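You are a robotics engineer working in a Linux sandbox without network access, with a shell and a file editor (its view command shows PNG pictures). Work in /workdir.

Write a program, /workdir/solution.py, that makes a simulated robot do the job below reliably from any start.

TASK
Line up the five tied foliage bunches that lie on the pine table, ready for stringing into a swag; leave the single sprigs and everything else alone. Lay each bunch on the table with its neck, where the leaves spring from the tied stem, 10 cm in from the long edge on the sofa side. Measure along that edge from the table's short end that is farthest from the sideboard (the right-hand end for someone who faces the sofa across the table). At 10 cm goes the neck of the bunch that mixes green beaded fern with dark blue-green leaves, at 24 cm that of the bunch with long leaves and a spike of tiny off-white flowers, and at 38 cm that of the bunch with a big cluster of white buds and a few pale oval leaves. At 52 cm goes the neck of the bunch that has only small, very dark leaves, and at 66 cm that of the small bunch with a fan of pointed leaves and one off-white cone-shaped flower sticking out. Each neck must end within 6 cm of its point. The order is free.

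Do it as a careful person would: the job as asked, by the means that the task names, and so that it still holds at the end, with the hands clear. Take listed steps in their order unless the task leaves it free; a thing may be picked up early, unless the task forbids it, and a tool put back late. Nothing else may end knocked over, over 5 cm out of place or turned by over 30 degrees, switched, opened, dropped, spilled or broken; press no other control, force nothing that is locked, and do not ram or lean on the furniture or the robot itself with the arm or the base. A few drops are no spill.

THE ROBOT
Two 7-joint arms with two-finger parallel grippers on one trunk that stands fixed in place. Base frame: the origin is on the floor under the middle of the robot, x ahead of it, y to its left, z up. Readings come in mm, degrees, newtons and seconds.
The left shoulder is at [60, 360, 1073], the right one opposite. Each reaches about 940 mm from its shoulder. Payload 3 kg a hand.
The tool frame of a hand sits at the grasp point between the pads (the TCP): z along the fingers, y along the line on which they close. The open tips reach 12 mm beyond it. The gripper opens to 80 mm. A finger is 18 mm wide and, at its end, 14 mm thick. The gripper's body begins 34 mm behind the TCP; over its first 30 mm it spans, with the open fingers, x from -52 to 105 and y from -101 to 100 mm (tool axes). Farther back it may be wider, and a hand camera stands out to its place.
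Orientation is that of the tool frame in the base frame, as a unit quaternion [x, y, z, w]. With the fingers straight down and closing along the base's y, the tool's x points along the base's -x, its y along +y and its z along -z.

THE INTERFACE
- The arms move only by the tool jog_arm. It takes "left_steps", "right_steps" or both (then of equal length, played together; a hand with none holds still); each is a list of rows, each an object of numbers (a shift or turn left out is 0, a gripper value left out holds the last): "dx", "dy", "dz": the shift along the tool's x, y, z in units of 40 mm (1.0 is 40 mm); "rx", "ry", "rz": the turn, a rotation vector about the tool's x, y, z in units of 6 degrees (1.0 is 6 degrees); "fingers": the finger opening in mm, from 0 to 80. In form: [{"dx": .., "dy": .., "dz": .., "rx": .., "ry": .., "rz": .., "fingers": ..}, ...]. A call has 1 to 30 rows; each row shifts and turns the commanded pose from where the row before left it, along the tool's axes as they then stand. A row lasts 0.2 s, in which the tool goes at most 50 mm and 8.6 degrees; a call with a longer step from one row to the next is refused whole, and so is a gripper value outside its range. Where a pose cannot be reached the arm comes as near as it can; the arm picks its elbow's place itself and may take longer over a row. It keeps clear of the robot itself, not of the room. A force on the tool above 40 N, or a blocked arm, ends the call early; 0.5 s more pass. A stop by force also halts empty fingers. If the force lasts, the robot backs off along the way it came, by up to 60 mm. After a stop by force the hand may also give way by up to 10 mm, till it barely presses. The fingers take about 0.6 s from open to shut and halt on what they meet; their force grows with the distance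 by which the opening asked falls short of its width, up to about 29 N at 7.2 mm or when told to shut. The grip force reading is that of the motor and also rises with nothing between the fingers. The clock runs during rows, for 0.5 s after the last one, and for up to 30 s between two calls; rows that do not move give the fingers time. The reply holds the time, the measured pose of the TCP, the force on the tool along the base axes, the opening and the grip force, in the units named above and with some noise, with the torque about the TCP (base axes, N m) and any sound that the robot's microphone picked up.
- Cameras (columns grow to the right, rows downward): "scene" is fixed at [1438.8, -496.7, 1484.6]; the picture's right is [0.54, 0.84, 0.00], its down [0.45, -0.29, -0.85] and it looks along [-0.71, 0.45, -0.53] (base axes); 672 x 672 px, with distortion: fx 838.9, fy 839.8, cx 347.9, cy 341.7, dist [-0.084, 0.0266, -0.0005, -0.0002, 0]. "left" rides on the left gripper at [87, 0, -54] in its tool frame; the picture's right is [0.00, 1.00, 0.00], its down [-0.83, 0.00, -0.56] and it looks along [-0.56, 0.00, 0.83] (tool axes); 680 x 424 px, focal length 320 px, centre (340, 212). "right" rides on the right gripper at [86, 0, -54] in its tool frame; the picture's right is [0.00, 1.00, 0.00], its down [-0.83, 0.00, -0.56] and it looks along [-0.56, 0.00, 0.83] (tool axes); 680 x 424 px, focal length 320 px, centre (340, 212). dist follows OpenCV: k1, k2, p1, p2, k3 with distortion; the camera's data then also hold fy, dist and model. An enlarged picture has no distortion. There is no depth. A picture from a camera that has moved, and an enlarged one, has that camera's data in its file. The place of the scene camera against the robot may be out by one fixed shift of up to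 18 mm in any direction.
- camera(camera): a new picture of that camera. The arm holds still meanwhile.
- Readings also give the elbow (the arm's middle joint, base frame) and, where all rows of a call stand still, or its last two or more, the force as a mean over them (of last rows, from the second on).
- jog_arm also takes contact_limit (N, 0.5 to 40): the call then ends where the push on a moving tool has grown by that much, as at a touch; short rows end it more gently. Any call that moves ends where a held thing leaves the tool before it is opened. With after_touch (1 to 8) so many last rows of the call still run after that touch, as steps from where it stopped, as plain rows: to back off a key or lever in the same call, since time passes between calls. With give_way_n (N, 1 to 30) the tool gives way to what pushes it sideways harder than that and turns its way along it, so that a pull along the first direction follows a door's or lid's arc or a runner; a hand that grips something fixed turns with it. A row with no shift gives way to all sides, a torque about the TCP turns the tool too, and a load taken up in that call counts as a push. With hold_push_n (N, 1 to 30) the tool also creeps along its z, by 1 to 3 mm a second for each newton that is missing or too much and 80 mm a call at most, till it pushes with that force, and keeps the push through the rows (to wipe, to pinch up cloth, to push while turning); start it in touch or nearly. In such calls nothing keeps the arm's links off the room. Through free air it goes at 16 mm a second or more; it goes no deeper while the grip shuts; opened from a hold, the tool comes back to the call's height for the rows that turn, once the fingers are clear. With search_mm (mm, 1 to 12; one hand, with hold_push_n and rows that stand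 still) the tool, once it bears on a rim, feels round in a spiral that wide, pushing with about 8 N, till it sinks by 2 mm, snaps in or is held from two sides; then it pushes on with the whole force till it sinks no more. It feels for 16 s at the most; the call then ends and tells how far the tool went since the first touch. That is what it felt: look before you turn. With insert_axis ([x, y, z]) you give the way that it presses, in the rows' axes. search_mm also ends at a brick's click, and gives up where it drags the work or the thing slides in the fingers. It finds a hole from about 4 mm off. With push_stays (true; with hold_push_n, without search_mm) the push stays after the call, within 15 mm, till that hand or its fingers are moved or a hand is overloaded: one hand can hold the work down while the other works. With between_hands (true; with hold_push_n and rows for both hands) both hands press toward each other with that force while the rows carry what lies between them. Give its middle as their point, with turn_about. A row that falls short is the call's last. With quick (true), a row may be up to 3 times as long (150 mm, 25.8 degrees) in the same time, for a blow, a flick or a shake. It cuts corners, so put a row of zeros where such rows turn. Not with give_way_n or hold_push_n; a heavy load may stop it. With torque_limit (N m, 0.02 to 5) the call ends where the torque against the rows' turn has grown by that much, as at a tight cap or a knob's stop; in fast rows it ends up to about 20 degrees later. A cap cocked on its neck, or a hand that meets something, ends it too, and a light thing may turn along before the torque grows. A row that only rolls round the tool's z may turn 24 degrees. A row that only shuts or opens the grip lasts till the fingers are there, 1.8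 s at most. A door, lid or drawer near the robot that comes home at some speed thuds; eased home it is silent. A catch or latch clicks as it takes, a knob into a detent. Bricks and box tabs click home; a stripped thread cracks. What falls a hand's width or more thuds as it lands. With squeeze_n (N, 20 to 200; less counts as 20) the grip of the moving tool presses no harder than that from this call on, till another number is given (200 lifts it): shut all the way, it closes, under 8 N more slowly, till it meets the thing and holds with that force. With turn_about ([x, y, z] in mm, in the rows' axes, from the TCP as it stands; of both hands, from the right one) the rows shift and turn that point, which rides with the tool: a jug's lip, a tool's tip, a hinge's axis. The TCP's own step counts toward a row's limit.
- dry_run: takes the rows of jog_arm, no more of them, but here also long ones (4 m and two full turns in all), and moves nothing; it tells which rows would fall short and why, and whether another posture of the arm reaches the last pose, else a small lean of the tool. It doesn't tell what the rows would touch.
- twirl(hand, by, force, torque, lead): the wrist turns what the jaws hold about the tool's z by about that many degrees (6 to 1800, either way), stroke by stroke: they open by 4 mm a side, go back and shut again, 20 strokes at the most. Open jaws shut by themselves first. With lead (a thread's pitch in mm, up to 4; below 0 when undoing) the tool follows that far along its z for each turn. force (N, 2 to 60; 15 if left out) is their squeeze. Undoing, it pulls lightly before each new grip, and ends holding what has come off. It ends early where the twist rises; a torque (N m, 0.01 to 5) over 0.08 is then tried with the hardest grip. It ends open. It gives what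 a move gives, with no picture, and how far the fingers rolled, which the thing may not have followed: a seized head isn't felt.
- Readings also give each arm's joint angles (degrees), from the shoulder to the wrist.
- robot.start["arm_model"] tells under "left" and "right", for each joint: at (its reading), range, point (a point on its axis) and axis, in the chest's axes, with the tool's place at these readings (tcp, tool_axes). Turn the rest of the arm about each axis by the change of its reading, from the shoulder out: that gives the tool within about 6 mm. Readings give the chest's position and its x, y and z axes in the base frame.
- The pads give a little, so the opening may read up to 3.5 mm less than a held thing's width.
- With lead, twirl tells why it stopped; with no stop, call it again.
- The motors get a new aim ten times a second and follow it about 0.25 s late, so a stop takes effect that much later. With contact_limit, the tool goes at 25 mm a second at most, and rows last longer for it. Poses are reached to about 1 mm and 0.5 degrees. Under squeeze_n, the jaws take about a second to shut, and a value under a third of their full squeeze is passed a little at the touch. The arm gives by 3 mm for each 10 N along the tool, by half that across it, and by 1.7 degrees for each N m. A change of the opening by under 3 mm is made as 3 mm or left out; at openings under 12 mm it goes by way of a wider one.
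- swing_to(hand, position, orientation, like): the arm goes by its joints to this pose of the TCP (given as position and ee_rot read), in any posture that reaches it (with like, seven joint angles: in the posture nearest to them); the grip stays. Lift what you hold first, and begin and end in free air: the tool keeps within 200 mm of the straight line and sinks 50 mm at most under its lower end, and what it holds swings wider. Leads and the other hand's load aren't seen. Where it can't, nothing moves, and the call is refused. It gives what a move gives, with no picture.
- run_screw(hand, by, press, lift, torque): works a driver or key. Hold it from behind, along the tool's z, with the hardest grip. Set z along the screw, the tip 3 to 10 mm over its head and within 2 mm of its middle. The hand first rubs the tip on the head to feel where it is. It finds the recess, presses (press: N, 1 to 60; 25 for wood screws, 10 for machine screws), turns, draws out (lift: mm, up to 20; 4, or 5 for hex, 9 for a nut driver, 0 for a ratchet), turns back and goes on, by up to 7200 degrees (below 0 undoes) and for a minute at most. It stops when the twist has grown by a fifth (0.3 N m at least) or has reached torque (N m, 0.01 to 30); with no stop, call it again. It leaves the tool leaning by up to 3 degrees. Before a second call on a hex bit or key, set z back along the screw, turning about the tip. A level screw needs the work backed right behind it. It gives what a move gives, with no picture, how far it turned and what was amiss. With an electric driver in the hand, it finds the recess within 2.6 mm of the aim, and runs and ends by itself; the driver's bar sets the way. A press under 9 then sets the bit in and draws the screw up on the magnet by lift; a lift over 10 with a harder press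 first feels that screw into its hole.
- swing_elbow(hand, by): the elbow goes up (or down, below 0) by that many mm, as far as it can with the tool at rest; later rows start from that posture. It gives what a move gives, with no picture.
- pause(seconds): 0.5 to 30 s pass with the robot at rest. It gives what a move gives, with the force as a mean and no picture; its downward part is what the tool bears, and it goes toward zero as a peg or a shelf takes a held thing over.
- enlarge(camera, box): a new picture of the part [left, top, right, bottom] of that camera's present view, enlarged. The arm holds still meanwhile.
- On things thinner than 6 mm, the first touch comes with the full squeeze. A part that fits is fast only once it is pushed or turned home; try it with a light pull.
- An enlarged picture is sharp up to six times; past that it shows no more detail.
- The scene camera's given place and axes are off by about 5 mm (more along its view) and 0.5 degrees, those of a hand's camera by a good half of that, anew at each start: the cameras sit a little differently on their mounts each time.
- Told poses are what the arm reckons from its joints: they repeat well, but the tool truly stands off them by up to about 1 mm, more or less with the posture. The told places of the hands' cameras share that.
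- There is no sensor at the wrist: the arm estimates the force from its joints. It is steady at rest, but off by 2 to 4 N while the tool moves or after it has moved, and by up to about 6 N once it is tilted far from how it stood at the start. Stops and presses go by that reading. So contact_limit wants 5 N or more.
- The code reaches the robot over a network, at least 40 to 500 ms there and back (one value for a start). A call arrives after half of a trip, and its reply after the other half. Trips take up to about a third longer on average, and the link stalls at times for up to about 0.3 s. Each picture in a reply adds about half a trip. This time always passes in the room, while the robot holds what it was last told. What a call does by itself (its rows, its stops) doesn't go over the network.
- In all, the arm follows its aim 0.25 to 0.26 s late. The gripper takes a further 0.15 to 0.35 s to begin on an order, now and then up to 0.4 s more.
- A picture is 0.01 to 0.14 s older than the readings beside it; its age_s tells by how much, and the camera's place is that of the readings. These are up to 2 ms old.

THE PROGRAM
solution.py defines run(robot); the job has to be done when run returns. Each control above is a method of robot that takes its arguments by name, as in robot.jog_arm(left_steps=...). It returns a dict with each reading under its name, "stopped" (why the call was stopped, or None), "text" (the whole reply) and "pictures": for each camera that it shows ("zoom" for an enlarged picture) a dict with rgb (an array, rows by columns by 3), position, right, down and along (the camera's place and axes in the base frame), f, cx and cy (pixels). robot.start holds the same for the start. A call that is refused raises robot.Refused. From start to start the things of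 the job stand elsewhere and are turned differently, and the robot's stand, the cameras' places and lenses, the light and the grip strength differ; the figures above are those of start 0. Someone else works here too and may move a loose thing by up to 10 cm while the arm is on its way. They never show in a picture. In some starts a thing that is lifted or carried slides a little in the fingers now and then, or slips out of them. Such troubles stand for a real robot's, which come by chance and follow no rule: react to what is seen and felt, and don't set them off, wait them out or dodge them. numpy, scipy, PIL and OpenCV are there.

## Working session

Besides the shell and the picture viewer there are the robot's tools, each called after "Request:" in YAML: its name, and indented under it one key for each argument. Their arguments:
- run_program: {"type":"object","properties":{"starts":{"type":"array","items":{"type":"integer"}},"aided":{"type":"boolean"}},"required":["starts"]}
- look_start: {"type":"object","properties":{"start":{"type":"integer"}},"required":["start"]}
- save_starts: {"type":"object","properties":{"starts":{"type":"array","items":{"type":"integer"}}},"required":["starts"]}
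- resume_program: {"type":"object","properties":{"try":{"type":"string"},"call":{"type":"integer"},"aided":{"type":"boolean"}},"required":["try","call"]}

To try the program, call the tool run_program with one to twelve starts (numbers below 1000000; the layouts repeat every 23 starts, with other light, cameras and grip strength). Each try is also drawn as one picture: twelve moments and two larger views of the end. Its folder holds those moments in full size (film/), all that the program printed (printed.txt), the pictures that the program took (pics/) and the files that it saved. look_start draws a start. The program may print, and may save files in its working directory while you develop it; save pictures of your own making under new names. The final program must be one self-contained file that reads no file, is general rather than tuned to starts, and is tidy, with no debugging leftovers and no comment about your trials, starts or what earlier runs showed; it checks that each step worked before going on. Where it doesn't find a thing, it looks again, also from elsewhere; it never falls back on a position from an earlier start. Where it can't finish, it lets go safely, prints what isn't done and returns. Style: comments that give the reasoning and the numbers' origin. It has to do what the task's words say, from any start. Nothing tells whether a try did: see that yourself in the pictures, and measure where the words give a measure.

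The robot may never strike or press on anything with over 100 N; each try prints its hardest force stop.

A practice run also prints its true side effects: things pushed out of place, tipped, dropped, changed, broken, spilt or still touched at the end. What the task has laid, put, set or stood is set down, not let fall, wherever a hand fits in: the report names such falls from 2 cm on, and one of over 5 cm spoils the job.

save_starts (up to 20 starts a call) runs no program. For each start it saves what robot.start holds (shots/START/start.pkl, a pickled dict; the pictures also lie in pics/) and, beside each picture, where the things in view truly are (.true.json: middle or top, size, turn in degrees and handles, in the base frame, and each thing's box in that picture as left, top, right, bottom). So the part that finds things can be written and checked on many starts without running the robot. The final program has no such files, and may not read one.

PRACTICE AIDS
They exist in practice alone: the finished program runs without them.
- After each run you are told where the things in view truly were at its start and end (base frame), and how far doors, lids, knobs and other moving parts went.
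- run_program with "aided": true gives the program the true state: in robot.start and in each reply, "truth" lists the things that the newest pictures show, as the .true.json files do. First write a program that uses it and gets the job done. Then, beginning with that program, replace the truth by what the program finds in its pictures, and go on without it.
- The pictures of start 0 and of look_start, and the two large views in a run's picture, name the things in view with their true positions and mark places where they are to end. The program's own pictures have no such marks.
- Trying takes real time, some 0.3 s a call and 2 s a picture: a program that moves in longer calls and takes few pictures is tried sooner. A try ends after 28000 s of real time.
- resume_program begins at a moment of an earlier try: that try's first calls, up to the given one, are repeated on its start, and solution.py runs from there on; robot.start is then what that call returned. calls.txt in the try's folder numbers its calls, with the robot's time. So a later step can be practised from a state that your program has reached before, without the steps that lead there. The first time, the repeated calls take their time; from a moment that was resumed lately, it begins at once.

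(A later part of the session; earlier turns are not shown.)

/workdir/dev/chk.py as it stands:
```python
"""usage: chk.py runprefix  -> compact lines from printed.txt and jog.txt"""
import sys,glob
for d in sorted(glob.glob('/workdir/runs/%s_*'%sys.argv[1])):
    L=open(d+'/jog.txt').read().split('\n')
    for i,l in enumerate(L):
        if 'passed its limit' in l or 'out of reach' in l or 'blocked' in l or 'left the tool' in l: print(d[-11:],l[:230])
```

Request:
run_program:
  starts: [27,28,30,33,34,35]
  aided: true

```text
start 27: the program ran to its end; ended at 368 s after 217 calls; force stops 0; side effects: none; picture: runs/020_start27/film.png
truly, at the start (base frame, mm): white hop bunch middle [661.0, -196.0, 725.0], turned 158.0 degrees; pine table top [964.0, -130.0, 720.0], turned 135.0 degrees; dark eucalyptus bunch middle [799.0, -7.0, 734.0], turned 135.0 degrees; white bud bunch middle [610.0, 84.0, 729.0], turned 135.0 degrees; trailing fern bunch middle [469.0, 97.0, 724.0], turned 135.0 degrees; white heather bunch middle [601.0, 133.0, 727.0], turned 135.0 degrees; sage leaf spray of the white bud bunch middle [574.0, 116.0, 736.0], turned to 0.4 degrees (shut 0.0, open 30.0); bead fern spray of the trailing fern bunch middle [509.0, 165.0, 728.0], turned to -0.4 degrees (shut 0.0, open 30.0); main spray of the trailing fern bunch middle [528.0, 175.0, 724.0], turned to 1.3 degrees (shut 0.0, open 30.0); dark eucalyptus spray of the trailing fern bunch middle [474.0, 173.0, 732.0], turned to 1.3 degrees (shut 0.0, open 30.0); white hop spray of the white hop bunch middle [586.0, -145.0, 732.0], turned to -1.1 degrees (shut 0.0, open 30.0); leaf rosette of the white heather bunch middle [614.0, 124.0, 730.0], turned to -0.8 degrees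 (shut 0.0, open 30.0); main spray of the white bud bunch middle [518.0, 100.0, 731.0], turned to 3.7 degrees (shut 0.0, open 30.0); white bud spray of the white bud bunch middle [563.0, 67.0, 738.0], turned to -4.8 degrees (shut 0.0, open 30.0); willow leaf spray of the white hop bunch middle [646.0, -138.0, 730.0], turned to 0.1 degrees (shut 0.0, open 30.0); willow leaf spray of the white heather bunch middle [685.0, 131.0, 728.0], turned to -0.2 degrees (shut 0.0, open 30.0)
truly, at the end (base frame, mm): white hop bunch middle [792.0, -281.0, 725.0], turned 80.0 degrees; pine table top [964.0, -130.0, 720.0], turned 135.0 degrees; dark eucalyptus bunch middle [707.0, -159.0, 734.0], turned 125.0 degrees; white bud bunch middle [628.0, -57.0, 727.0], turned 9.0 degrees; trailing fern bunch middle [409.0, 146.0, 724.0], turned 120.0 degrees; white heather bunch middle [529.0, 30.0, 727.0], turned -170.0 degrees; white bud spray of the white bud bunch middle [643.0, -11.0, 740.0], turned to -4.8 degrees (shut 0.0, open 30.0); sage leaf spray of the white bud bunch middle [675.0, -48.0, 733.0], turned to -0.6 degrees (shut 0.0, open 30.0); main spray of the white bud bunch middle [695.0, 7.0, 731.0], turned to 1.5 degrees (shut 0.0, open 30.0); short piece of twine middle [581.0, -74.0, 721.0]; leaf rosette of the white heather bunch middle [544.0, 36.0, 730.0], turned to -1.2 degrees (shut 0.0, open 30.0); main spray of the white heather bunch middle [613.0, 77.0, 729.0], turned to -0.3 degrees (shut 0.0, open 30.0); willow leaf spray of the white heather bunch middle [579.0, 98.0, 728.0], turned to -0.2 degrees (shut 0.0, open 30.0); dark eucalyptus spray of the dark eucalyptus bunch middle [745.0, -134.0, 736.0], turned to -2.0 degrees (shut 0.0, open 30.0); main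 spray of the dark eucalyptus bunch middle [770.0, -113.0, 729.0], turned to -0.0 degrees (shut 0.0, open 30.0); twine offcut middle [851.0, -67.0, 721.0]
truly, parts that move: sage leaf spray of the white bud bunch turns from 0 (shut) to 30 (open) degrees: 0.4 at the start, -1.3 to 1.1 on the way, -0.6 at the end; bead fern spray of the trailing fern bunch turns from 0 (shut) to 30 (open) degrees: -0.4 at the start, -2.8 to 0.8 on the way, -0.2 at the end; main spray of the trailing fern bunch turns from 0 (shut) to 30 (open) degrees: 1.3 at the start, -4 to 3.4 on the way, 1.6 at the end; dark eucalyptus spray of the trailing fern bunch turns from 0 (shut) to 30 (open) degrees: 1.3 at the start, -0.5 to 2.8 on the way, 1.4 at the end; white hop spray of the white hop bunch turns from 0 (shut) to 30 (open) degrees: -1.1 at the start, -2.3 to -1 on the way, -1.3 at the end; leaf rosette of the white heather bunch turns from 0 (shut) to 30 (open) degrees: -0.8 at the start, -2.2 to -0.8 on the way, -1.2 at the end; main spray of the white bud bunch turns from 0 (shut) to 30 (open) degrees: 3.7 at the start, -1 to 3.7 on the way, 1.5 at the end; white bud spray of the white bud bunch turns from 0 (shut) to 30 (open) degrees: -4.8 at the start, -4.8 to -4 on the way, -4.8 at the end
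   cal right [4.2 2.2] 716.0 720.6 [259. 124.] -45.0
Carry: cone flower bunch, right arm
   fit 0.84 (3.5 0.8 1) (-0.5 0.5 -1) f0 p0 h1.0 w4.7
  That did not work: stopped in row 5 (right hand): the held thing left the tool; the commanded pose is now the measured one
Carry: cone flower bunch, right arm
   fit 0.82 (2.8 0.4 0) (0.7 0.5 -2) f0 p6 h-0.1 w4.7
   survey hop 0.79 (-1.7 11.1 -2)
Carry: dark leaf bunch, right arm
   fit 0.77 (-5.3 5.9 -1) (-1.9 0.9 4) f0 p0 h0.6 w5.7
   survey hop 0.79 (-1.7 11.1 -2)
Sweep: white bud bunch, right arm
   survey hop 0.79 (-1.7 11.1 -2)
Carry: white bud bunch, right arm
   fit 0.75 (-0.0 0.8 0) (-2.4 -0.4 0) f0 p6 h1.6 w4.9
   survey hop 0.79 (-1.7 11.1 -2)
Carry: fern bunch, right arm
   fit 0.87 (-3.2 2.1 0) (-0.0 0.7 2) f0 p0 h-0.1 w4.4
   survey hop 0.79 (-1.7 11.1 -2)
Carry: flower spike bunch, right arm
   fit 0.81 (-4.5 0.9 0) (-2.4 -0.7 0) f0 p0 h0.2 w8.8
  That did not work: stopped in row 5 (right hand): the held thing left the tool; the commanded pose is now the measured one
   survey hop 0.78 (-1.7 11.1 -2)
Carry: flower spike bunch, right arm
   fit 0.85 (-1.9 1.4 -1) (-1.3 -0.0 -1) f0 p6 h0.1 w8.8
  That did not work: stopped in row 5 (right hand): the held thing left the tool; the commanded pose is now the measured one
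Carry: flower spike bunch, right arm
   fit 0.77 (0.1 4.5 -3) (-1.4 1.0 0) f0 p0 h1.1 w9.1
   survey hop 0.79 (-1.7 11.1 -2)
Done: the neck of the fern bunch is 2 mm from its point
Done: the neck of the flower spike bunch is 2 mm from its point
Done: the neck of the white bud bunch is 4 mm from its point
Done: the neck of the dark leaf bunch is 5 mm from its point
Done: the neck of the cone flower bunch is 10 mm from its point

start 28: the program ran to its end; ended at 369 s after 200 calls; force stops 0; side effects: none; picture: runs/020_start28/film.png
truly, at the start (base frame, mm): white hop bunch middle [621.0, -204.0, 725.0], turned 144.0 degrees; pine table top [964.0, -130.0, 720.0], turned 135.0 degrees; dark eucalyptus bunch middle [799.0, -7.0, 734.0], turned 135.0 degrees; white bud bunch middle [610.0, 84.0, 729.0], turned 135.0 degrees; trailing fern bunch middle [469.0, 97.0, 724.0], turned 135.0 degrees; white heather bunch middle [601.0, 133.0, 727.0], turned 135.0 degrees; sage leaf spray of the white bud bunch middle [574.0, 116.0, 736.0], turned to 0.4 degrees (shut 0.0, open 30.0); leaf rosette of the white heather bunch middle [614.0, 124.0, 730.0], turned to -0.8 degrees (shut 0.0, open 30.0); main spray of the trailing fern bunch middle [528.0, 175.0, 724.0], turned to 1.3 degrees (shut 0.0, open 30.0); bead fern spray of the trailing fern bunch middle [509.0, 165.0, 728.0], turned to -0.4 degrees (shut 0.0, open 30.0); willow leaf spray of the white heather bunch middle [685.0, 131.0, 728.0], turned to -0.2 degrees (shut 0.0, open 30.0); dark eucalyptus spray of the trailing fern bunch middle [474.0, 173.0, 732.0], turned to 1.3 degrees (shut 0.0, open 30.0); white bud spray of the white bud bunch middle [563.0, 67.0, 738.0], turned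 to -4.8 degrees (shut 0.0, open 30.0); main spray of the white bud bunch middle [518.0, 100.0, 731.0], turned to 3.7 degrees (shut 0.0, open 30.0); white hop spray of the white hop bunch middle [561.0, -136.0, 732.0], turned to -1.1 degrees (shut 0.0, open 30.0); main spray of the white heather bunch middle [687.0, 91.0, 729.0], turned to -0.3 degrees (shut 0.0, open 30.0)
truly, at the end (base frame, mm): white hop bunch middle [791.0, -282.0, 725.0], turned 81.0 degrees; pine table top [964.0, -130.0, 720.0], turned 135.0 degrees; dark eucalyptus bunch middle [705.0, -160.0, 734.0], turned 125.0 degrees; white bud bunch middle [627.0, -58.0, 727.0], turned 9.0 degrees; trailing fern bunch middle [407.0, 142.0, 724.0], turned 119.0 degrees; white heather bunch middle [528.0, 28.0, 727.0], turned -169.0 degrees; white bud spray of the white bud bunch middle [642.0, -12.0, 740.0], turned to -4.9 degrees (shut 0.0, open 30.0); sage leaf spray of the white bud bunch middle [674.0, -49.0, 733.0], turned to -0.5 degrees (shut 0.0, open 30.0); main spray of the white bud bunch middle [694.0, 7.0, 731.0], turned to 1.6 degrees (shut 0.0, open 30.0); short piece of twine middle [584.0, -77.0, 721.0]; leaf rosette of the white heather bunch middle [542.0, 34.0, 730.0], turned to -1.2 degrees (shut 0.0, open 30.0); main spray of the white heather bunch middle [611.0, 76.0, 729.0], turned to -0.3 degrees (shut 0.0, open 30.0); willow leaf spray of the white heather bunch middle [577.0, 97.0, 728.0], turned to -0.2 degrees (shut 0.0, open 30.0); dark eucalyptus spray of the dark eucalyptus bunch middle [743.0, -135.0, 736.0], turned to -2.0 degrees (shut 0.0, open 30.0); main spray of the dark eucalyptus bunch middle [768.0, -115.0, 729.0], turned to -0.0 degrees (shut 0.0, open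 30.0); twine offcut middle [851.0, -67.0, 721.0]
truly, parts that move: sage leaf spray of the white bud bunch turns from 0 (shut) to 30 (open) degrees: 0.4 at the start, -0.7 to 1.1 on the way, -0.5 at the end; leaf rosette of the white heather bunch turns from 0 (shut) to 30 (open) degrees: -0.8 at the start, -2.4 to -0.8 on the way, -1.2 at the end; main spray of the trailing fern bunch turns from 0 (shut) to 30 (open) degrees: 1.3 at the start, -3.1 to 3.4 on the way, 1.4 at the end; bead fern spray of the trailing fern bunch turns from 0 (shut) to 30 (open) degrees: -0.4 at the start, -2.3 to 0.8 on the way, -0.3 at the end; willow leaf spray of the white heather bunch turns from 0 (shut) to 30 (open) degrees: -0.2 at the start, -5.8 to 0.5 on the way, -0.2 at the end; dark eucalyptus spray of the trailing fern bunch turns from 0 (shut) to 30 (open) degrees: 1.3 at the start, -0.5 to 1.9 on the way, 1.3 at the end; white bud spray of the white bud bunch turns from 0 (shut) to 30 (open) degrees: -4.8 at the start, -4.9 to -3.5 on the way, -4.9 at the end; main spray of the white bud bunch turns from 0 (shut) to 30 (open) degrees: 3.7 at the start, -0.9 to 3.7 on the way, 1.6 at the end
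   cal right [-2.1  0.1] 714.9 720.4 [259. 121.] -44.8
Carry: cone flower bunch, right arm
   fit 0.84 (3.2 -3.0 0) (1.5 0.7 -2) f0 p0 h0.6 w5.0
Sweep: white bud bunch, right arm
Carry: white bud bunch, right arm
   fit 0.78 (-1.2 -2.0 0) (-0.2 -1.6 -3) f0 p6 h1.1 w4.3
Carry: fern bunch, right arm
   fit 0.85 (0.1 -1.8 0) (0.3 -1.4 0) f0 p0 h1.2 w4.6
Carry: flower spike bunch, right arm
   fit 0.80 (-1.6 3.5 0) (-0.3 -1.3 0) f0 p0 h0.9 w8.9
Sweep: dark leaf bunch, right arm
Sweep: dark leaf bunch, right arm
   cal left [-2.2 -2.1] 720.4 720.9 [259. 121.] -44.8
Carry: dark leaf bunch, right arm
   fit 0.74 (-4.1 4.3 -1) (-1.2 -0.5 4) f0 p0 h0.4 w5.6
Done: the neck of the fern bunch is 2 mm from its point
Done: the neck of the flower spike bunch is 4 mm from its point
Done: the neck of the white bud bunch is 7 mm from its point
Done: the neck of the dark leaf bunch is 7 mm from its point
Done: the neck of the cone flower bunch is 10 mm from its point

start 30: the program ran to its end; ended at 418 s after 197 calls; force stops 0; side effects: none; picture: runs/020_start30/film.png
truly, at the start (base frame, mm): white hop bunch middle [569.0, -230.0, 725.0], turned 135.0 degrees; pine table top [929.0, -165.0, 720.0], turned 135.0 degrees; dark eucalyptus bunch middle [800.0, 57.0, 734.0], turned 71.0 degrees; white bud bunch middle [575.0, 49.0, 729.0], turned 135.0 degrees; trailing fern bunch middle [434.0, 62.0, 724.0], turned 135.0 degrees; white heather bunch middle [565.0, 97.0, 727.0], turned 135.0 degrees; sage leaf spray of the white bud bunch middle [539.0, 80.0, 736.0], turned to 0.4 degrees (shut 0.0, open 30.0); leaf rosette of the white heather bunch middle [578.0, 89.0, 730.0], turned to -0.8 degrees (shut 0.0, open 30.0); main spray of the trailing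 fern bunch middle [493.0, 140.0, 724.0], turned to 1.3 degrees (shut 0.0, open 30.0); bead fern spray of the trailing fern bunch middle [474.0, 130.0, 728.0], turned to -0.4 degrees (shut 0.0, open 30.0); willow leaf spray of the white heather bunch middle [650.0, 96.0, 728.0], turned to -0.2 degrees (shut 0.0, open 30.0); white bud spray of the white bud bunch middle [528.0, 32.0, 738.0], turned to -4.8 degrees (shut 0.0, open 30.0); main spray of the white bud bunch middle [483.0, 65.0, 731.0], turned to 3.7 degrees (shut 0.0, open 30.0); dark eucalyptus spray of the trailing fern bunch middle [439.0, 137.0, 732.0], turned to 1.3 degrees (shut 0.0, open 30.0); main spray of the white heather bunch middle [652.0, 56.0, 729.0], turned to -0.3 degrees (shut 0.0, open 30.0); white hop spray of the white hop bunch middle [520.0, -153.0, 732.0], turned to -1.0 degrees (shut 0.0, open 30.0)
truly, at the end (base frame, mm): white hop bunch middle [752.0, -317.0, 725.0], turned 81.0 degrees; pine table top [929.0, -165.0, 720.0], turned 135.0 degrees; dark eucalyptus bunch middle [666.0, -195.0, 734.0], turned 126.0 degrees; white bud bunch middle [585.0, -94.0, 727.0], turned 9.0 degrees; trailing fern bunch middle [368.0, 107.0, 724.0], turned 119.0 degrees; white heather bunch middle [491.0, -11.0, 727.0], turned -172.0 degrees; white bud spray of the white bud bunch middle [600.0, -48.0, 740.0], turned to -4.8 degrees (shut 0.0, open 30.0); sage leaf spray of the white bud bunch middle [632.0, -85.0, 733.0], turned to -0.5 degrees (shut 0.0, open 30.0); main spray of the white bud bunch middle [652.0, -29.0, 731.0], turned to 1.5 degrees (shut 0.0, open 30.0); short piece of twine middle [549.0, -113.0, 721.0]; main spray of the white heather bunch middle [576.0, 32.0,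 729.0], turned to -0.3 degrees (shut 0.0, open 30.0); leaf rosette of the white heather bunch middle [505.0, -6.0, 730.0], turned to -1.2 degrees (shut 0.0, open 30.0); willow leaf spray of the white heather bunch middle [543.0, 56.0, 728.0], turned to -0.2 degrees (shut 0.0, open 30.0); dark eucalyptus spray of the dark eucalyptus bunch middle [704.0, -169.0, 736.0], turned to -2.0 degrees (shut 0.0, open 30.0); main spray of the dark eucalyptus bunch middle [728.0, -148.0, 729.0], turned to -0.0 degrees (shut 0.0, open 30.0); twine offcut middle [816.0, -102.0, 721.0]
truly, parts that move: sage leaf spray of the white bud bunch turns from 0 (shut) to 30 (open) degrees: 0.4 at the start, -0.7 to 1.1 on the way, -0.5 at the end; leaf rosette of the white heather bunch turns from 0 (shut) to 30 (open) degrees: -0.8 at the start, -2.4 to -0.8 on the way, -1.2 at the end; main spray of the trailing fern bunch turns from 0 (shut) to 30 (open) degrees: 1.3 at the start, -7.7 to 3.3 on the way, 1.4 at the end; bead fern spray of the trailing fern bunch turns from 0 (shut) to 30 (open) degrees: -0.4 at the start, -2.7 to 0.7 on the way, -0.3 at the end; willow leaf spray of the white heather bunch turns from 0 (shut) to 30 (open) degrees: -0.2 at the start, -5.8 to -0.2 on the way, -0.2 at the end; white bud spray of the white bud bunch turns from 0 (shut) to 30 (open) degrees: -4.8 at the start, -4.8 to -3.6 on the way, -4.8 at the end; main spray of the white bud bunch turns from 0 (shut) to 30 (open) degrees: 3.7 at the start, -0.9 to 3.7 on the way, 1.5 at the end; dark eucalyptus spray of the trailing fern bunch turns from 0 (shut) to 30 (open) degrees: 1.3 at the start, -5.4 to 1.9 on the way, 1.3 at the end
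   cal right [0.5 0. ] 714.2 720.3 [219.  85.] -44.7
Carry: cone flower bunch, right arm
   fit 0.84 (2.7 -3.9 2) (2.4 0.1 0) f0 p0 h1.3 w4.4
Sweep: white bud bunch, right arm
Carry: white bud bunch, right arm
   fit 0.74 (0.1 1.3 -1) (-1.2 -2.3 -1) f0 p0 h1.5 w3.9
Carry: fern bunch, right arm
   fit 0.86 (-3.3 0.8 0) (0.9 -2.1 0) f0 p0 h1.0 w4.1
Carry: flower spike bunch, right arm
   fit 0.82 (-1.2 2.7 0) (0.4 0.8 2) f0 p0 h0.7 w8.7
   cal left [0.2 4.2] 720.3 720.4 [219.  85.] -44.7
Carry: dark leaf bunch, left arm
   fit 0.73 (-6.4 -0.2 0) (-0.7 0.3 2) f0 p0 h0.5 w5.5
Carry: dark leaf bunch, right arm
   fit 0.71 (-2.6 3.6 0) (-1.4 0.4 5) f0 p0 h0.7 w5.3
Done: the neck of the fern bunch is 2 mm from its point
Done: the neck of the flower spike bunch is 2 mm from its point
Done: the neck of the white bud bunch is 5 mm from its point
Done: the neck of the dark leaf bunch is 8 mm from its point
Done: the neck of the cone flower bunch is 8 mm from its point

start 33: the program ran to its end; ended at 333 s after 198 calls; force stops 0; side effects: none; picture: runs/020_start33/film.png
truly, at the start (base frame, mm): white hop bunch middle [604.0, -194.0, 725.0], turned 135.0 degrees; pine table top [964.0, -130.0, 720.0], turned 135.0 degrees; dark eucalyptus bunch middle [808.0, 53.0, 734.0], turned 87.0 degrees; white bud bunch middle [610.0, 84.0, 729.0], turned 135.0 degrees; trailing fern bunch middle [469.0, 97.0, 724.0], turned 135.0 degrees; white heather bunch middle [601.0, 133.0, 727.0], turned 135.0 degrees; dark eucalyptus spray of the trailing fern bunch middle [474.0, 173.0, 732.0], turned to 1.3 degrees (shut 0.0, open 30.0); bead fern spray of the trailing fern bunch middle [509.0, 165.0, 728.0], turned to -0.4 degrees (shut 0.0, open 30.0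); main spray of the trailing fern bunch middle [528.0, 175.0, 724.0], turned to 1.3 degrees (shut 0.0, open 30.0); sage leaf spray of the white bud bunch middle [574.0, 116.0, 736.0], turned to 0.4 degrees (shut 0.0, open 30.0); main spray of the white bud bunch middle [518.0, 100.0, 731.0], turned to 3.7 degrees (shut 0.0, open 30.0); white bud spray of the white bud bunch middle [563.0, 67.0, 738.0], turned to -4.8 degrees (shut 0.0, open 30.0); leaf rosette of the white heather bunch middle [614.0, 124.0, 730.0], turned to -0.8 degrees (shut 0.0, open 30.0); willow leaf spray of the white heather bunch middle [685.0, 131.0, 728.0], turned to -0.2 degrees (shut 0.0, open 30.0); willow leaf spray of the white hop bunch middle [613.0, -136.0, 730.0], turned to -0.0 degrees (shut 0.0, open 30.0); main spray of the white hop bunch middle [618.0, -140.0, 724.0], turned to 0.4 degrees (shut 0.0, open 30.0)
truly, at the end (base frame, mm): white hop bunch middle [797.0, -278.0, 725.0], turned 81.0 degrees; pine table top [964.0, -130.0, 720.0], turned 135.0 degrees; dark eucalyptus bunch middle [712.0, -156.0, 734.0], turned 126.0 degrees; white bud bunch middle [639.0, -79.0, 726.0], turned 0.0 degrees; trailing fern bunch middle [412.0, 144.0, 724.0], turned 119.0 degrees; white heather bunch middle [533.0, 29.0, 727.0], turned -171.0 degrees; white bud spray of the white bud bunch middle [661.0, -36.0, 741.0], turned to -4.6 degrees (shut 0.0, open 30.0); sage leaf spray of the white bud bunch middle [687.0, -77.0, 732.0], turned to -0.6 degrees (shut 0.0, open 30.0); main spray of the white bud bunch middle [715.0, -25.0, 731.0], turned to 0.8 degrees (shut 0.0, open 30.0); short piece of twine middle [582.0, -81.0, 721.0]; leaf rosette of the white heather bunch middle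 [547.0, 34.0, 730.0], turned to -1.2 degrees (shut 0.0, open 30.0); main spray of the white heather bunch middle [618.0, 73.0, 729.0], turned to -0.3 degrees (shut 0.0, open 30.0); willow leaf spray of the white heather bunch middle [584.0, 95.0, 728.0], turned to -0.2 degrees (shut 0.0, open 30.0); dark eucalyptus spray of the dark eucalyptus bunch middle [749.0, -131.0, 736.0], turned to -2.0 degrees (shut 0.0, open 30.0); main spray of the dark eucalyptus bunch middle [774.0, -110.0, 729.0], turned to 0.0 degrees (shut 0.0, open 30.0); twine offcut middle [851.0, -67.0, 721.0]
truly, parts that move: dark eucalyptus spray of the trailing fern bunch turns from 0 (shut) to 30 (open) degrees: 1.3 at the start, -0.4 to 1.8 on the way, 1.3 at the end; bead fern spray of the trailing fern bunch turns from 0 (shut) to 30 (open) degrees: -0.4 at the start, -2.1 to 0.5 on the way, -0.3 at the end; main spray of the trailing fern bunch turns from 0 (shut) to 30 (open) degrees: 1.3 at the start, -2.7 to 3 on the way, 1.4 at the end; sage leaf spray of the white bud bunch turns from 0 (shut) to 30 (open) degrees: 0.4 at the start, -0.9 to 1.1 on the way, -0.6 at the end; main spray of the white bud bunch turns from 0 (shut) to 30 (open) degrees: 3.7 at the start, -1.1 to 3.7 on the way, 0.8 at the end; white bud spray of the white bud bunch turns from 0 (shut) to 30 (open) degrees: -4.8 at the start, -4.8 to -3.5 on the way, -4.6 at the end; leaf rosette of the white heather bunch turns from 0 (shut) to 30 (open) degrees: -0.8 at the start, -2.4 to -0.8 on the way, -1.2 at the end; willow leaf spray of the white heather bunch turns from 0 (shut) to 30 (open) degrees: -0.2 at the start, -5.8 to 0.4 on the way, -0.2 at the end
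   cal right [-0.9 -0.4] 716.4 720.1 [262. 121.] -44.6
Carry: cone flower bunch, right arm
   fit 0.71 (3.0 -0.7 1) (-0.7 0.3 -1) f0 p0 h0.9 w4.7
   survey hop 0.79 (1.5 12.3 -2)
Sweep: white bud bunch, right arm
   survey hop 0.78 (1.5 12.3 -2)
Carry: white bud bunch, right arm
   fit 0.73 (1.0 1.1 0) (-3.9 -0.4 0) f0 p6 h0.7 w4.1
   survey hop 0.78 (1.5 12.3 -2)
Carry: fern bunch, right arm
   fit 0.85 (-3.3 0.7 0) (-0.3 -1.2 2) f0 p0 h0.3 w4.5
   survey hop 0.78 (1.5 12.3 -2)
Carry: flower spike bunch, right arm
   fit 0.76 (-2.8 4.4 -2) (-1.0 0.7 0) f0 p0 h1.2 w9.0
   survey hop 0.79 (1.5 12.3 -2)
   cal left [-3.1 -3.4] 720.1 720.5 [262. 121.] -44.6
Carry: dark leaf bunch, left arm
   fit 0.85 (0.5 0.7 0) (1.7 2.4 5) f180 p0 h1.3 w5.9
Carry: dark leaf bunch, right arm
   fit 0.64 (-2.9 -2.0 0) (-3.4 0.5 5) f0 p0 h0.1 w5.5
   survey hop 0.79 (1.6 12.1 -2)
Done: the neck of the fern bunch is 4 mm from its point
Done: the neck of the flower spike bunch is 2 mm from its point
Done: the neck of the white bud bunch is 15 mm from its point
Done: the neck of the dark leaf bunch is 5 mm from its point
Done: the neck of the cone flower bunch is 13 mm from its point

start 34: the program ran to its end; ended at 501 s after 299 calls; force stops 0; side effects: none; picture: runs/020_start34/film.png
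truly, at the start (base frame, mm): white hop bunch middle [533.0, -194.0, 725.0], turned 135.0 degrees; pine table top [894.0, -130.0, 720.0], turned 135.0 degrees; dark eucalyptus bunch middle [847.0, -6.0, 734.0], turned -177.0 degrees; white bud bunch middle [539.0, 84.0, 729.0], turned 135.0 degrees; trailing fern bunch middle [398.0, 97.0, 724.0], turned 135.0 degrees; white heather bunch middle [530.0, 133.0, 727.0], turned 135.0 degrees; willow leaf spray of the white heather bunch middle [614.0, 131.0, 728.0], turned to -0.2 degrees (shut 0.0, open 30.0); main spray of the white heather bunch middle [617.0, 91.0, 729.0], turned to -0.3 degrees (shut 0.0, open 30.0); leaf rosette of the white heather bunch middle [543.0, 124.0, 730.0], turned to -0.8 degrees (shut 0.0, open 30.0); sage leaf spray of the white bud bunch middle [504.0, 116.0, 736.0], turned to 0.4 degrees (shut 0.0, open 30.0); white bud spray of the white bud bunch middle [493.0, 67.0, 738.0], turned to -4.8 degrees (shut 0.0, open 30.0); main spray of the trailing fern bunch middle [458.0, 175.0, 724.0], turned to 1.3 degrees (shut 0.0, open 30.0); bead fern spray of the trailing fern bunch middle [439.0, 165.0, 728.0], turned to -0.4 degrees (shut 0.0, open 30.0); main spray of the white bud bunch middle [447.0, 100.0, 731.0], turned to 3.7 degrees (shut 0.0, open 30.0); dark eucalyptus spray of the trailing fern bunch middle [403.0, 173.0, 732.0], turned to 1.3 degrees (shut 0.0, open 30.0); main spray of the dark eucalyptus bunch middle [842.0, 72.0, 729.0], turned to 0.0 degrees (shut 0.0, open 30.0)
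truly, at the end (base frame, mm): white hop bunch middle [721.0, -281.0, 725.0], turned 81.0 degrees; pine table top [894.0, -130.0, 720.0], turned 135.0 degrees; dark eucalyptus bunch middle [848.0, -12.0, 734.0], turned -178.0 degrees; white bud bunch middle [554.0, -59.0, 727.0], turned 9.0 degrees; trailing fern bunch middle [336.0, 142.0, 724.0], turned 120.0 degrees; white heather bunch middle [458.0, 29.0, 727.0], turned -170.0 degrees; white bud spray of the white bud bunch middle [570.0, -13.0, 740.0], turned to -4.8 degrees (shut 0.0, open 30.0); sage leaf spray of the white bud bunch middle [601.0, -50.0, 733.0], turned to -0.6 degrees (shut 0.0, open 30.0); main spray of the white bud bunch middle [622.0, 5.0, 731.0], turned to 1.4 degrees (shut 0.0, open 30.0); short piece of twine middle [513.0, -77.0, 721.0]; leaf rosette of the white heather bunch middle [472.0, 34.0, 730.0], turned to -1.3 degrees (shut 0.0, open 30.0); main spray of the white heather bunch middle [542.0, 75.0, 729.0], turned to -0.3 degrees (shut 0.0, open 30.0); willow leaf spray of the white heather bunch middle [508.0, 97.0, 728.0], turned to -0.2 degrees (shut 0.0, open 30.0); twine offcut middle [781.0, -67.0, 721.0]; white hop spray of the white hop bunch middle [755.0, -196.0, 732.0], turned to -1.4 degrees (shut 0.0, open 30.0); main spray of the trailing fern bunch middle [414.0, 201.0, 724.0], turned to 1.3 degrees (shut 0.0, open 30.0)
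truly, parts that move: willow leaf spray of the white heather bunch turns from 0 (shut) to 30 (open) degrees: -0.2 at the start, -5.7 to 0.5 on the way, -0.2 at the end; main spray of the white heather bunch turns from 0 (shut) to 30 (open) degrees: -0.3 at the start, -1.9 to 1.7 on the way, -0.3 at the end; leaf rosette of the white heather bunch turns from 0 (shut) to 30 (open) degrees: -0.8 at the start, -2.3 to -0.8 on the way, -1.3 at the end; sage leaf spray of the white bud bunch turns from 0 (shut) to 30 (open) degrees: 0.4 at the start, -1.1 to 1.1 on the way, -0.6 at the end; white bud spray of the white bud bunch turns from 0 (shut) to 30 (open) degrees: -4.8 at the start, -4.8 to -3.9 on the way, -4.8 at the end; main spray of the trailing fern bunch turns from 0 (shut) to 30 (open) degrees: 1.3 at the start, -3.3 to 4.9 on the way, 1.3 at the end; bead fern spray of the trailing fern bunch turns from 0 (shut) to 30 (open) degrees: -0.4 at the start, -2.5 to 1.6 on the way, -0.4 at the end; main spray of the white bud bunch turns from 0 (shut) to 30 (open) degrees: 3.7 at the start, -1 to 3.7 on the way, 1.4 at the end
   cal right [1.6 1. ] 719.3 720.5 [187. 121.] -44.7
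Carry: cone flower bunch, right arm
   fit 0.78 (2.8 -4.4 1) (0.8 0.3 -1) f0 p0 h0.4 w4.8
   survey hop 0.79 (5.6 10.7 -2)
Sweep: white bud bunch, right arm
   survey hop 0.79 (5.6 10.7 -2)
Carry: white bud bunch, right arm
   fit 0.71 (-1.6 -1.7 1) (0.6 -2.3 -1) f0 p0 h2.7 w4.2
   survey hop 0.78 (5.6 10.7 -2)
Carry: fern bunch, right arm
   fit 0.80 (-3.0 -1.5 0) (0.2 -0.2 2) f0 p0 h-0.1 w4.5
   survey hop 0.78 (5.6 10.7 -2)
Carry: flower spike bunch, right arm
   fit 0.75 (-0.8 5.0 -1) (-1.2 0.1 1) f0 p0 h-0.3 w8.8
   survey hop 0.78 (3.1 10.7 -2)
   cal left [-2.2  0.4] 720.5 720.6 [187. 121.] -44.7
Drag: dark leaf bunch, left arm
Drag: dark leaf bunch, left arm
Drag: dark leaf bunch, left arm
Drag: dark leaf bunch, left arm
Drag: dark leaf bunch, left arm
Drag: dark leaf bunch, left arm
  That did not work: no useful move was seen
  That did not work: no useful move was seen
  That did not work: no useful move was seen
  That did not work: no useful move was seen
  That did not work: no useful move was seen
  That did not work: no useful move was seen
Done: the neck of the fern bunch is 4 mm from its point
Done: the neck of the flower spike bunch is 2 mm from its point
Done: the neck of the white bud bunch is 4 mm from its point
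NOT DONE: the neck of the dark leaf bunch is 271 mm from its point
Done: the neck of the cone flower bunch is 8 mm from its point

start 35: the program ran to its end; ended at 387 s after 227 calls; force stops 0; side effects: none; picture: runs/020_start35/film.png
truly, at the start (base frame, mm): white hop bunch middle [621.0, -188.0, 725.0], turned 145.0 degrees; pine table top [1000.0, -165.0, 720.0], turned 135.0 degrees; dark eucalyptus bunch middle [834.0, -43.0, 734.0], turned 135.0 degrees; white bud bunch middle [645.0, 49.0, 729.0], turned 135.0 degrees; trailing fern bunch middle [504.0, 62.0, 724.0], turned 135.0 degrees; white heather bunch middle [636.0, 97.0, 727.0], turned 135.0 degrees; dark eucalyptus spray of the trailing fern bunch middle [510.0, 137.0, 732.0], turned to 1.3 degrees (shut 0.0, open 30.0); bead fern spray of the trailing fern bunch middle [545.0, 130.0, 728.0], turned to -0.4 degrees (shut 0.0, open 30.0); main spray of the trailing fern bunch middle [564.0, 140.0, 724.0], turned to 1.3 degrees (shut 0.0, open 30.0); main spray of the white bud bunch middle [553.0, 65.0, 731.0], turned to 3.7 degrees (shut 0.0, open 30.0); sage leaf spray of the white bud bunch middle [610.0, 80.0, 736.0], turned to 0.4 degrees (shut 0.0, open 30.0); white hop spray of the white hop bunch middle [560.0, -121.0, 732.0], turned to -1.9 degrees (shut 0.0, open 30.0); leaf rosette of the white heather bunch middle [649.0, 89.0, 730.0], turned to -0.8 degrees (shut 0.0, open 30.0); white bud spray of the white bud bunch middle [599.0, 32.0, 738.0], turned to -4.8 degrees (shut 0.0, open 30.0); willow leaf spray of the white hop bunch middle [620.0, -129.0, 730.0], turned to -0.4 degrees (shut 0.0, open 30.0); main spray of the white hop bunch middle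 [626.0, -132.0, 726.0], turned to 1.6 degrees (shut 0.0, open 30.0)
truly, at the end (base frame, mm): white hop bunch middle [827.0, -316.0, 725.0], turned 82.0 degrees; pine table top [1000.0, -165.0, 720.0], turned 135.0 degrees; dark eucalyptus bunch middle [740.0, -195.0, 734.0], turned 125.0 degrees; white bud bunch middle [660.0, -94.0, 727.0], turned 9.0 degrees; trailing fern bunch middle [443.0, 108.0, 724.0], turned 119.0 degrees; white heather bunch middle [563.0, -7.0, 727.0], turned -171.0 degrees; white bud spray of the white bud bunch middle [676.0, -48.0, 740.0], turned to -4.8 degrees (shut 0.0, open 30.0); sage leaf spray of the white bud bunch middle [707.0, -85.0, 733.0], turned to -0.6 degrees (shut 0.0, open 30.0); main spray of the white bud bunch middle [728.0, -30.0, 731.0], turned to 1.3 degrees (shut 0.0, open 30.0); short piece of twine middle [620.0, -112.0, 721.0]; leaf rosette of the white heather bunch middle [578.0, -2.0, 730.0], turned to -1.2 degrees (shut 0.0, open 30.0); main spray of the white heather bunch middle [648.0, 38.0, 729.0], turned to -0.3 degrees (shut 0.0, open 30.0); willow leaf spray of the white heather bunch middle [614.0, 60.0, 728.0], turned to -0.2 degrees (shut 0.0, open 30.0); dark eucalyptus spray of the dark eucalyptus bunch middle [778.0, -170.0, 736.0], turned to -2.0 degrees (shut 0.0, open 30.0); main spray of the dark eucalyptus bunch middle [803.0, -149.0, 729.0], turned to -0.0 degrees (shut 0.0, open 30.0); twine offcut middle [887.0, -102.0, 721.0]
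truly, parts that move: dark eucalyptus spray of the trailing fern bunch turns from 0 (shut) to 30 (open) degrees: 1.3 at the start, -5.4 to 2.3 on the way, 1.4 at the end; bead fern spray of the trailing fern bunch turns from 0 (shut) to 30 (open) degrees: -0.4 at the start, -2.8 to 0.9 on the way, -0.3 at the end; main spray of the trailing fern bunch turns from 0 (shut) to 30 (open) degrees: 1.3 at the start, -7.5 to 3.6 on the way, 1.5 at the end; main spray of the white bud bunch turns from 0 (shut) to 30 (open) degrees: 3.7 at the start, -0.9 to 3.7 on the way, 1.3 at the end; sage leaf spray of the white bud bunch turns from 0 (shut) to 30 (open) degrees: 0.4 at the start, -0.7 to 1.1 on the way, -0.6 at the end; white hop spray of the white hop bunch turns from 0 (shut) to 30 (open) degrees: -1.9 at the start, -2.2 to -1.4 on the way, -1.4 at the end; leaf rosette of the white heather bunch turns from 0 (shut) to 30 (open) degrees: -0.8 at the start, -2.3 to -0.8 on the way, -1.2 at the end; white bud spray of the white bud bunch turns from 0 (shut) to 30 (open) degrees: -4.8 at the start, -4.8 to -3.5 on the way, -4.8 at the end
   cal right [-2.5  2.9] 715.9 720.6 [293.  87.] -45.0
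Carry: cone flower bunch, right arm
   fit 0.80 (-0.1 -2.1 0) (-0.3 -1.6 -5) f0 p0 h0.1 w4.3
   survey hop 0.77 (3.6 12.7 -2)
Sweep: white bud bunch, right arm
   survey hop 0.77 (3.6 12.7 -2)
Carry: white bud bunch, right arm
   fit 0.67 (-1.8 2.0 0) (-1.5 -4.3 -5M) f0 p6 h1.0 w4.1
   survey hop 0.77 (3.6 12.7 -2)
Carry: fern bunch, right arm
   fit 0.80 (-3.4 -1.7 0) (-0.3 -2.0 2) f0 p0 h0.9 w4.1
   survey hop 0.77 (3.6 12.7 -2)
Carry: flower spike bunch, right arm
   fit 0.73 (-1.7 1.5 0) (-1.1 0.8 0) f0 p0 h1.4 w8.7
   survey hop 0.77 (3.6 12.7 -2)
Sweep: dark leaf bunch, right arm
   survey hop 0.77 (3.6 12.7 -2)
Sweep: dark leaf bunch, right arm
   survey hop 0.77 (3.6 12.7 -2)
Drag: dark leaf bunch, right arm
   survey hop 0.77 (3.6 12.7 -2)
Drag: dark leaf bunch, right arm
   survey hop 0.78 (3.6 12.7 -2)
Drag: dark leaf bunch, right arm
   survey hop 0.77 (3.6 12.7 -2)
Carry: dark leaf bunch, right arm
   fit 0.67 (-1.0 4.0 0) (-1.3 1.0 5) f0 p0 h1.5 w5.2
   survey hop 0.78 (3.6 12.7 -2)
Done: the neck of the fern bunch is 5 mm from its point
Done: the neck of the flower spike bunch is 2 mm from its point
Done: the neck of the white bud bunch is 4 mm from its point
Done: the neck of the dark leaf bunch is 8 mm from its point
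Done: the neck of the cone flower bunch is 14 mm from its point
```

```bash
cd /workdir && python3 dev/chk.py 020 | cut -c1-150
```

```text
020_start27 38 jog r [667.6, -211.6, 777.9] y122 p0 w0.0 J[10, 39, 4, 108, -4, 33, -106] F[1, 0, -3] stopped in row 5 (right hand): the held thing lef
020_start27 164 jog r [554.6, 154.8, 777.6] y2 p0 w0.0 J[60, 54, -18, 84, 20, 45, 34] F[0, 0, -2] stopped in row 5 (right hand): the held thing left t
020_start27 184 jog r [550.5, 152.3, 777.5] y2 p5 w0.0 J[56, 54, -14, 80, 20, 52, 33] F[0, -1, -1] stopped in row 5 (right hand): the held thing left 
```

```bash
cd /workdir && awk '$1>=146&&$1<=200' runs/020_start34/jog.txt | grep " w0.0" | sed 's/J\[[^]]*\]//' | cut -c1-130; echo; awk '$1>=125' runs/020_start35/jog.txt | grep " w0.0" | awk '{z=$6; gsub(/\]/,"",z); if (z+0<800) print}' | sed 's/J\[[^]]*\]//' | cut -c1-130
```

```text
150 jog l [725.6, 48.6, 909.4] y-126 p0 w0.0  F[1, 1, 0] 
151 jog l [778.2, 73.5, 855.8] y178 p0 w0.0  F[1, 2, 0] 
152 jog l [833.6, 50.2, 856.1] y178 p30 w0.0  F[3, 2, 0] 
153 jog l [832.9, 49.7, 787.3] y178 p30 w0.0  F[3, 2, 2] 
154 jog l [833.5, 49.9, 768.7] y178 p30 w0.0  F[2, 3, 1] stopped in row 10 (left hand): the force on the tool changed by as much a
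155 jog l [736.3, 74.7, 767.0] y178 p30 w0.0  F[2, 2, 0] 
156 jog l [736.6, 74.7, 777.4] y178 p30 w0.0  F[2, 1, -1] 
157 jog l [735.9, 74.9, 854.9] y178 p30 w0.0  F[2, 2, 0] 
158 jog l [736.4, 74.6, 855.2] y178 p0 w0.0  F[1, 3, 0] 
167 jog l [725.3, 46.7, 908.9] y-127 p0 w0.0  F[2, -1, -1] 
168 jog l [778.8, 71.8, 854.9] y177 p0 w0.0  F[2, 1, 1] 
169 jog l [835.9, 48.4, 855.8] y178 p30 w0.0  F[2, 3, 0] 
170 jog l [836.9, 48.5, 787.6] y178 p30 w0.0  F[4, 2, 0] 
171 jog l [837.3, 47.7, 769.5] y178 p30 w0.0  F[3, 2, 2] stopped in row 9 (left hand): the force on the tool changed by as much as
172 jog l [738.7, 74.7, 767.0] y178 p30 w0.0  F[3, 3, 0] 
173 jog l [739.6, 74.7, 777.9] y178 p30 w0.0  F[2, 2, 0] 
174 jog l [739.1, 75.3, 854.4] y178 p30 w0.0  F[4, 4, -2] 
175 jog l [739.1, 74.9, 854.9] y178 p0 w0.0  F[-1, 0, 0] 
184 jog l [725.6, 47.9, 909.8] y-126 p0 w0.0  F[2, 0, -1] 
185 jog l [778.6, 72.6, 855.7] y178 p0 w0.0  F[3, 1, -2] 
186 jog l [837.0, 48.3, 856.3] y178 p29 w0.0  F[2, 1, -1] 
187 jog l [836.2, 48.5, 787.7] y178 p29 w0.0  F[3, 2, 1] 
188 jog l [837.5, 48.3, 769.3] y178 p30 w0.0  F[3, 1, 3] stopped in row 10 (left hand): the force on the tool changed by as much a
189 jog l [738.4, 75.0, 767.7] y178 p30 w0.0  F[2, 2, 1] 
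190 jog l [738.3, 74.8, 777.4] y178 p30 w0.0  F[1, 2, 0] 
191 jog l [738.5, 74.7, 856.0] y178 p30 w0.0  F[3, 2, -1] 
192 jog l [738.1, 74.6, 855.4] y178 p0 w0.0  F[0, 1, 0] 

136 jog r [806.7, -125.8, 775.1] y51 p0 w0.0  F[0, 1, 0] 
137 jog r [806.9, -127.7, 734.8] y51 p0 w0.0  F[0, 0, 1] 
138 jog r [766.2, -94.4, 736.7] y51 p0 w0.0  F[0, -1, 0] 
139 jog r [769.7, -98.1, 736.4] y51 p0 w0.0  F[0, 1, 0] 
140 jog r [770.1, -97.8, 773.5] y51 p0 w0.0  F[1, 0, 0] 
149 jog r [808.2, -127.5, 775.1] y51 p0 w0.0  F[1, -1, 0] 
150 jog r [808.3, -127.2, 736.2] y51 p0 w0.0  F[0, -1, 0] 
151 jog r [766.0, -95.5, 735.5] y51 p0 w0.0  F[1, 0, 0] 
152 jog r [769.7, -99.4, 734.3] y51 p0 w0.0  F[0, 0, 1] 
153 jog r [769.6, -99.2, 775.2] y51 p0 w0.0  F[1, 1, 1] 
164 jog r [845.4, -13.3, 788.4] y-156 p30 w0.0  F[2, -1, 2] 
165 jog r [845.8, -13.1, 764.3] y-156 p30 w0.0  F[1, -1, 2] stopped in row 11 (right hand): the force on the tool changed by as mu
166 jog r [809.5, -48.4, 763.7] y-156 p30 w0.0  F[1, 0, 1] 
167 jog r [809.4, -49.4, 776.9] y-156 p30 w0.0  F[1, -1, 1] 
179 jog r [849.2, -20.7, 787.5] y-157 p30 w0.0  F[1, -1, 2] 
180 jog r [849.7, -21.6, 765.2] y-157 p30 w0.0  F[1, -1, 3] stopped in row 11 (right hand): the force on the tool changed by as mu
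181 jog r [796.3, -75.1, 765.0] y-157 p30 w0.0  F[2, 0, 1] 
182 jog r [795.6, -74.4, 776.4] y-157 p30 w0.0  F[1, -1, 1] 
194 jog r [847.2, -31.5, 788.0] y-157 p30 w0.0  F[1, 0, 1] 
195 jog r [845.9, -31.8, 765.2] y-157 p30 w0.0  F[0, -1, 3] stopped in row 11 (right hand): the force on the tool changed by as mu
196 jog r [793.0, -85.2, 764.1] y-157 p30 w0.0  F[2, -1, 2] 
197 jog r [792.9, -86.4, 776.8] y-157 p30 w0.0  F[2, -1, 1] 
```

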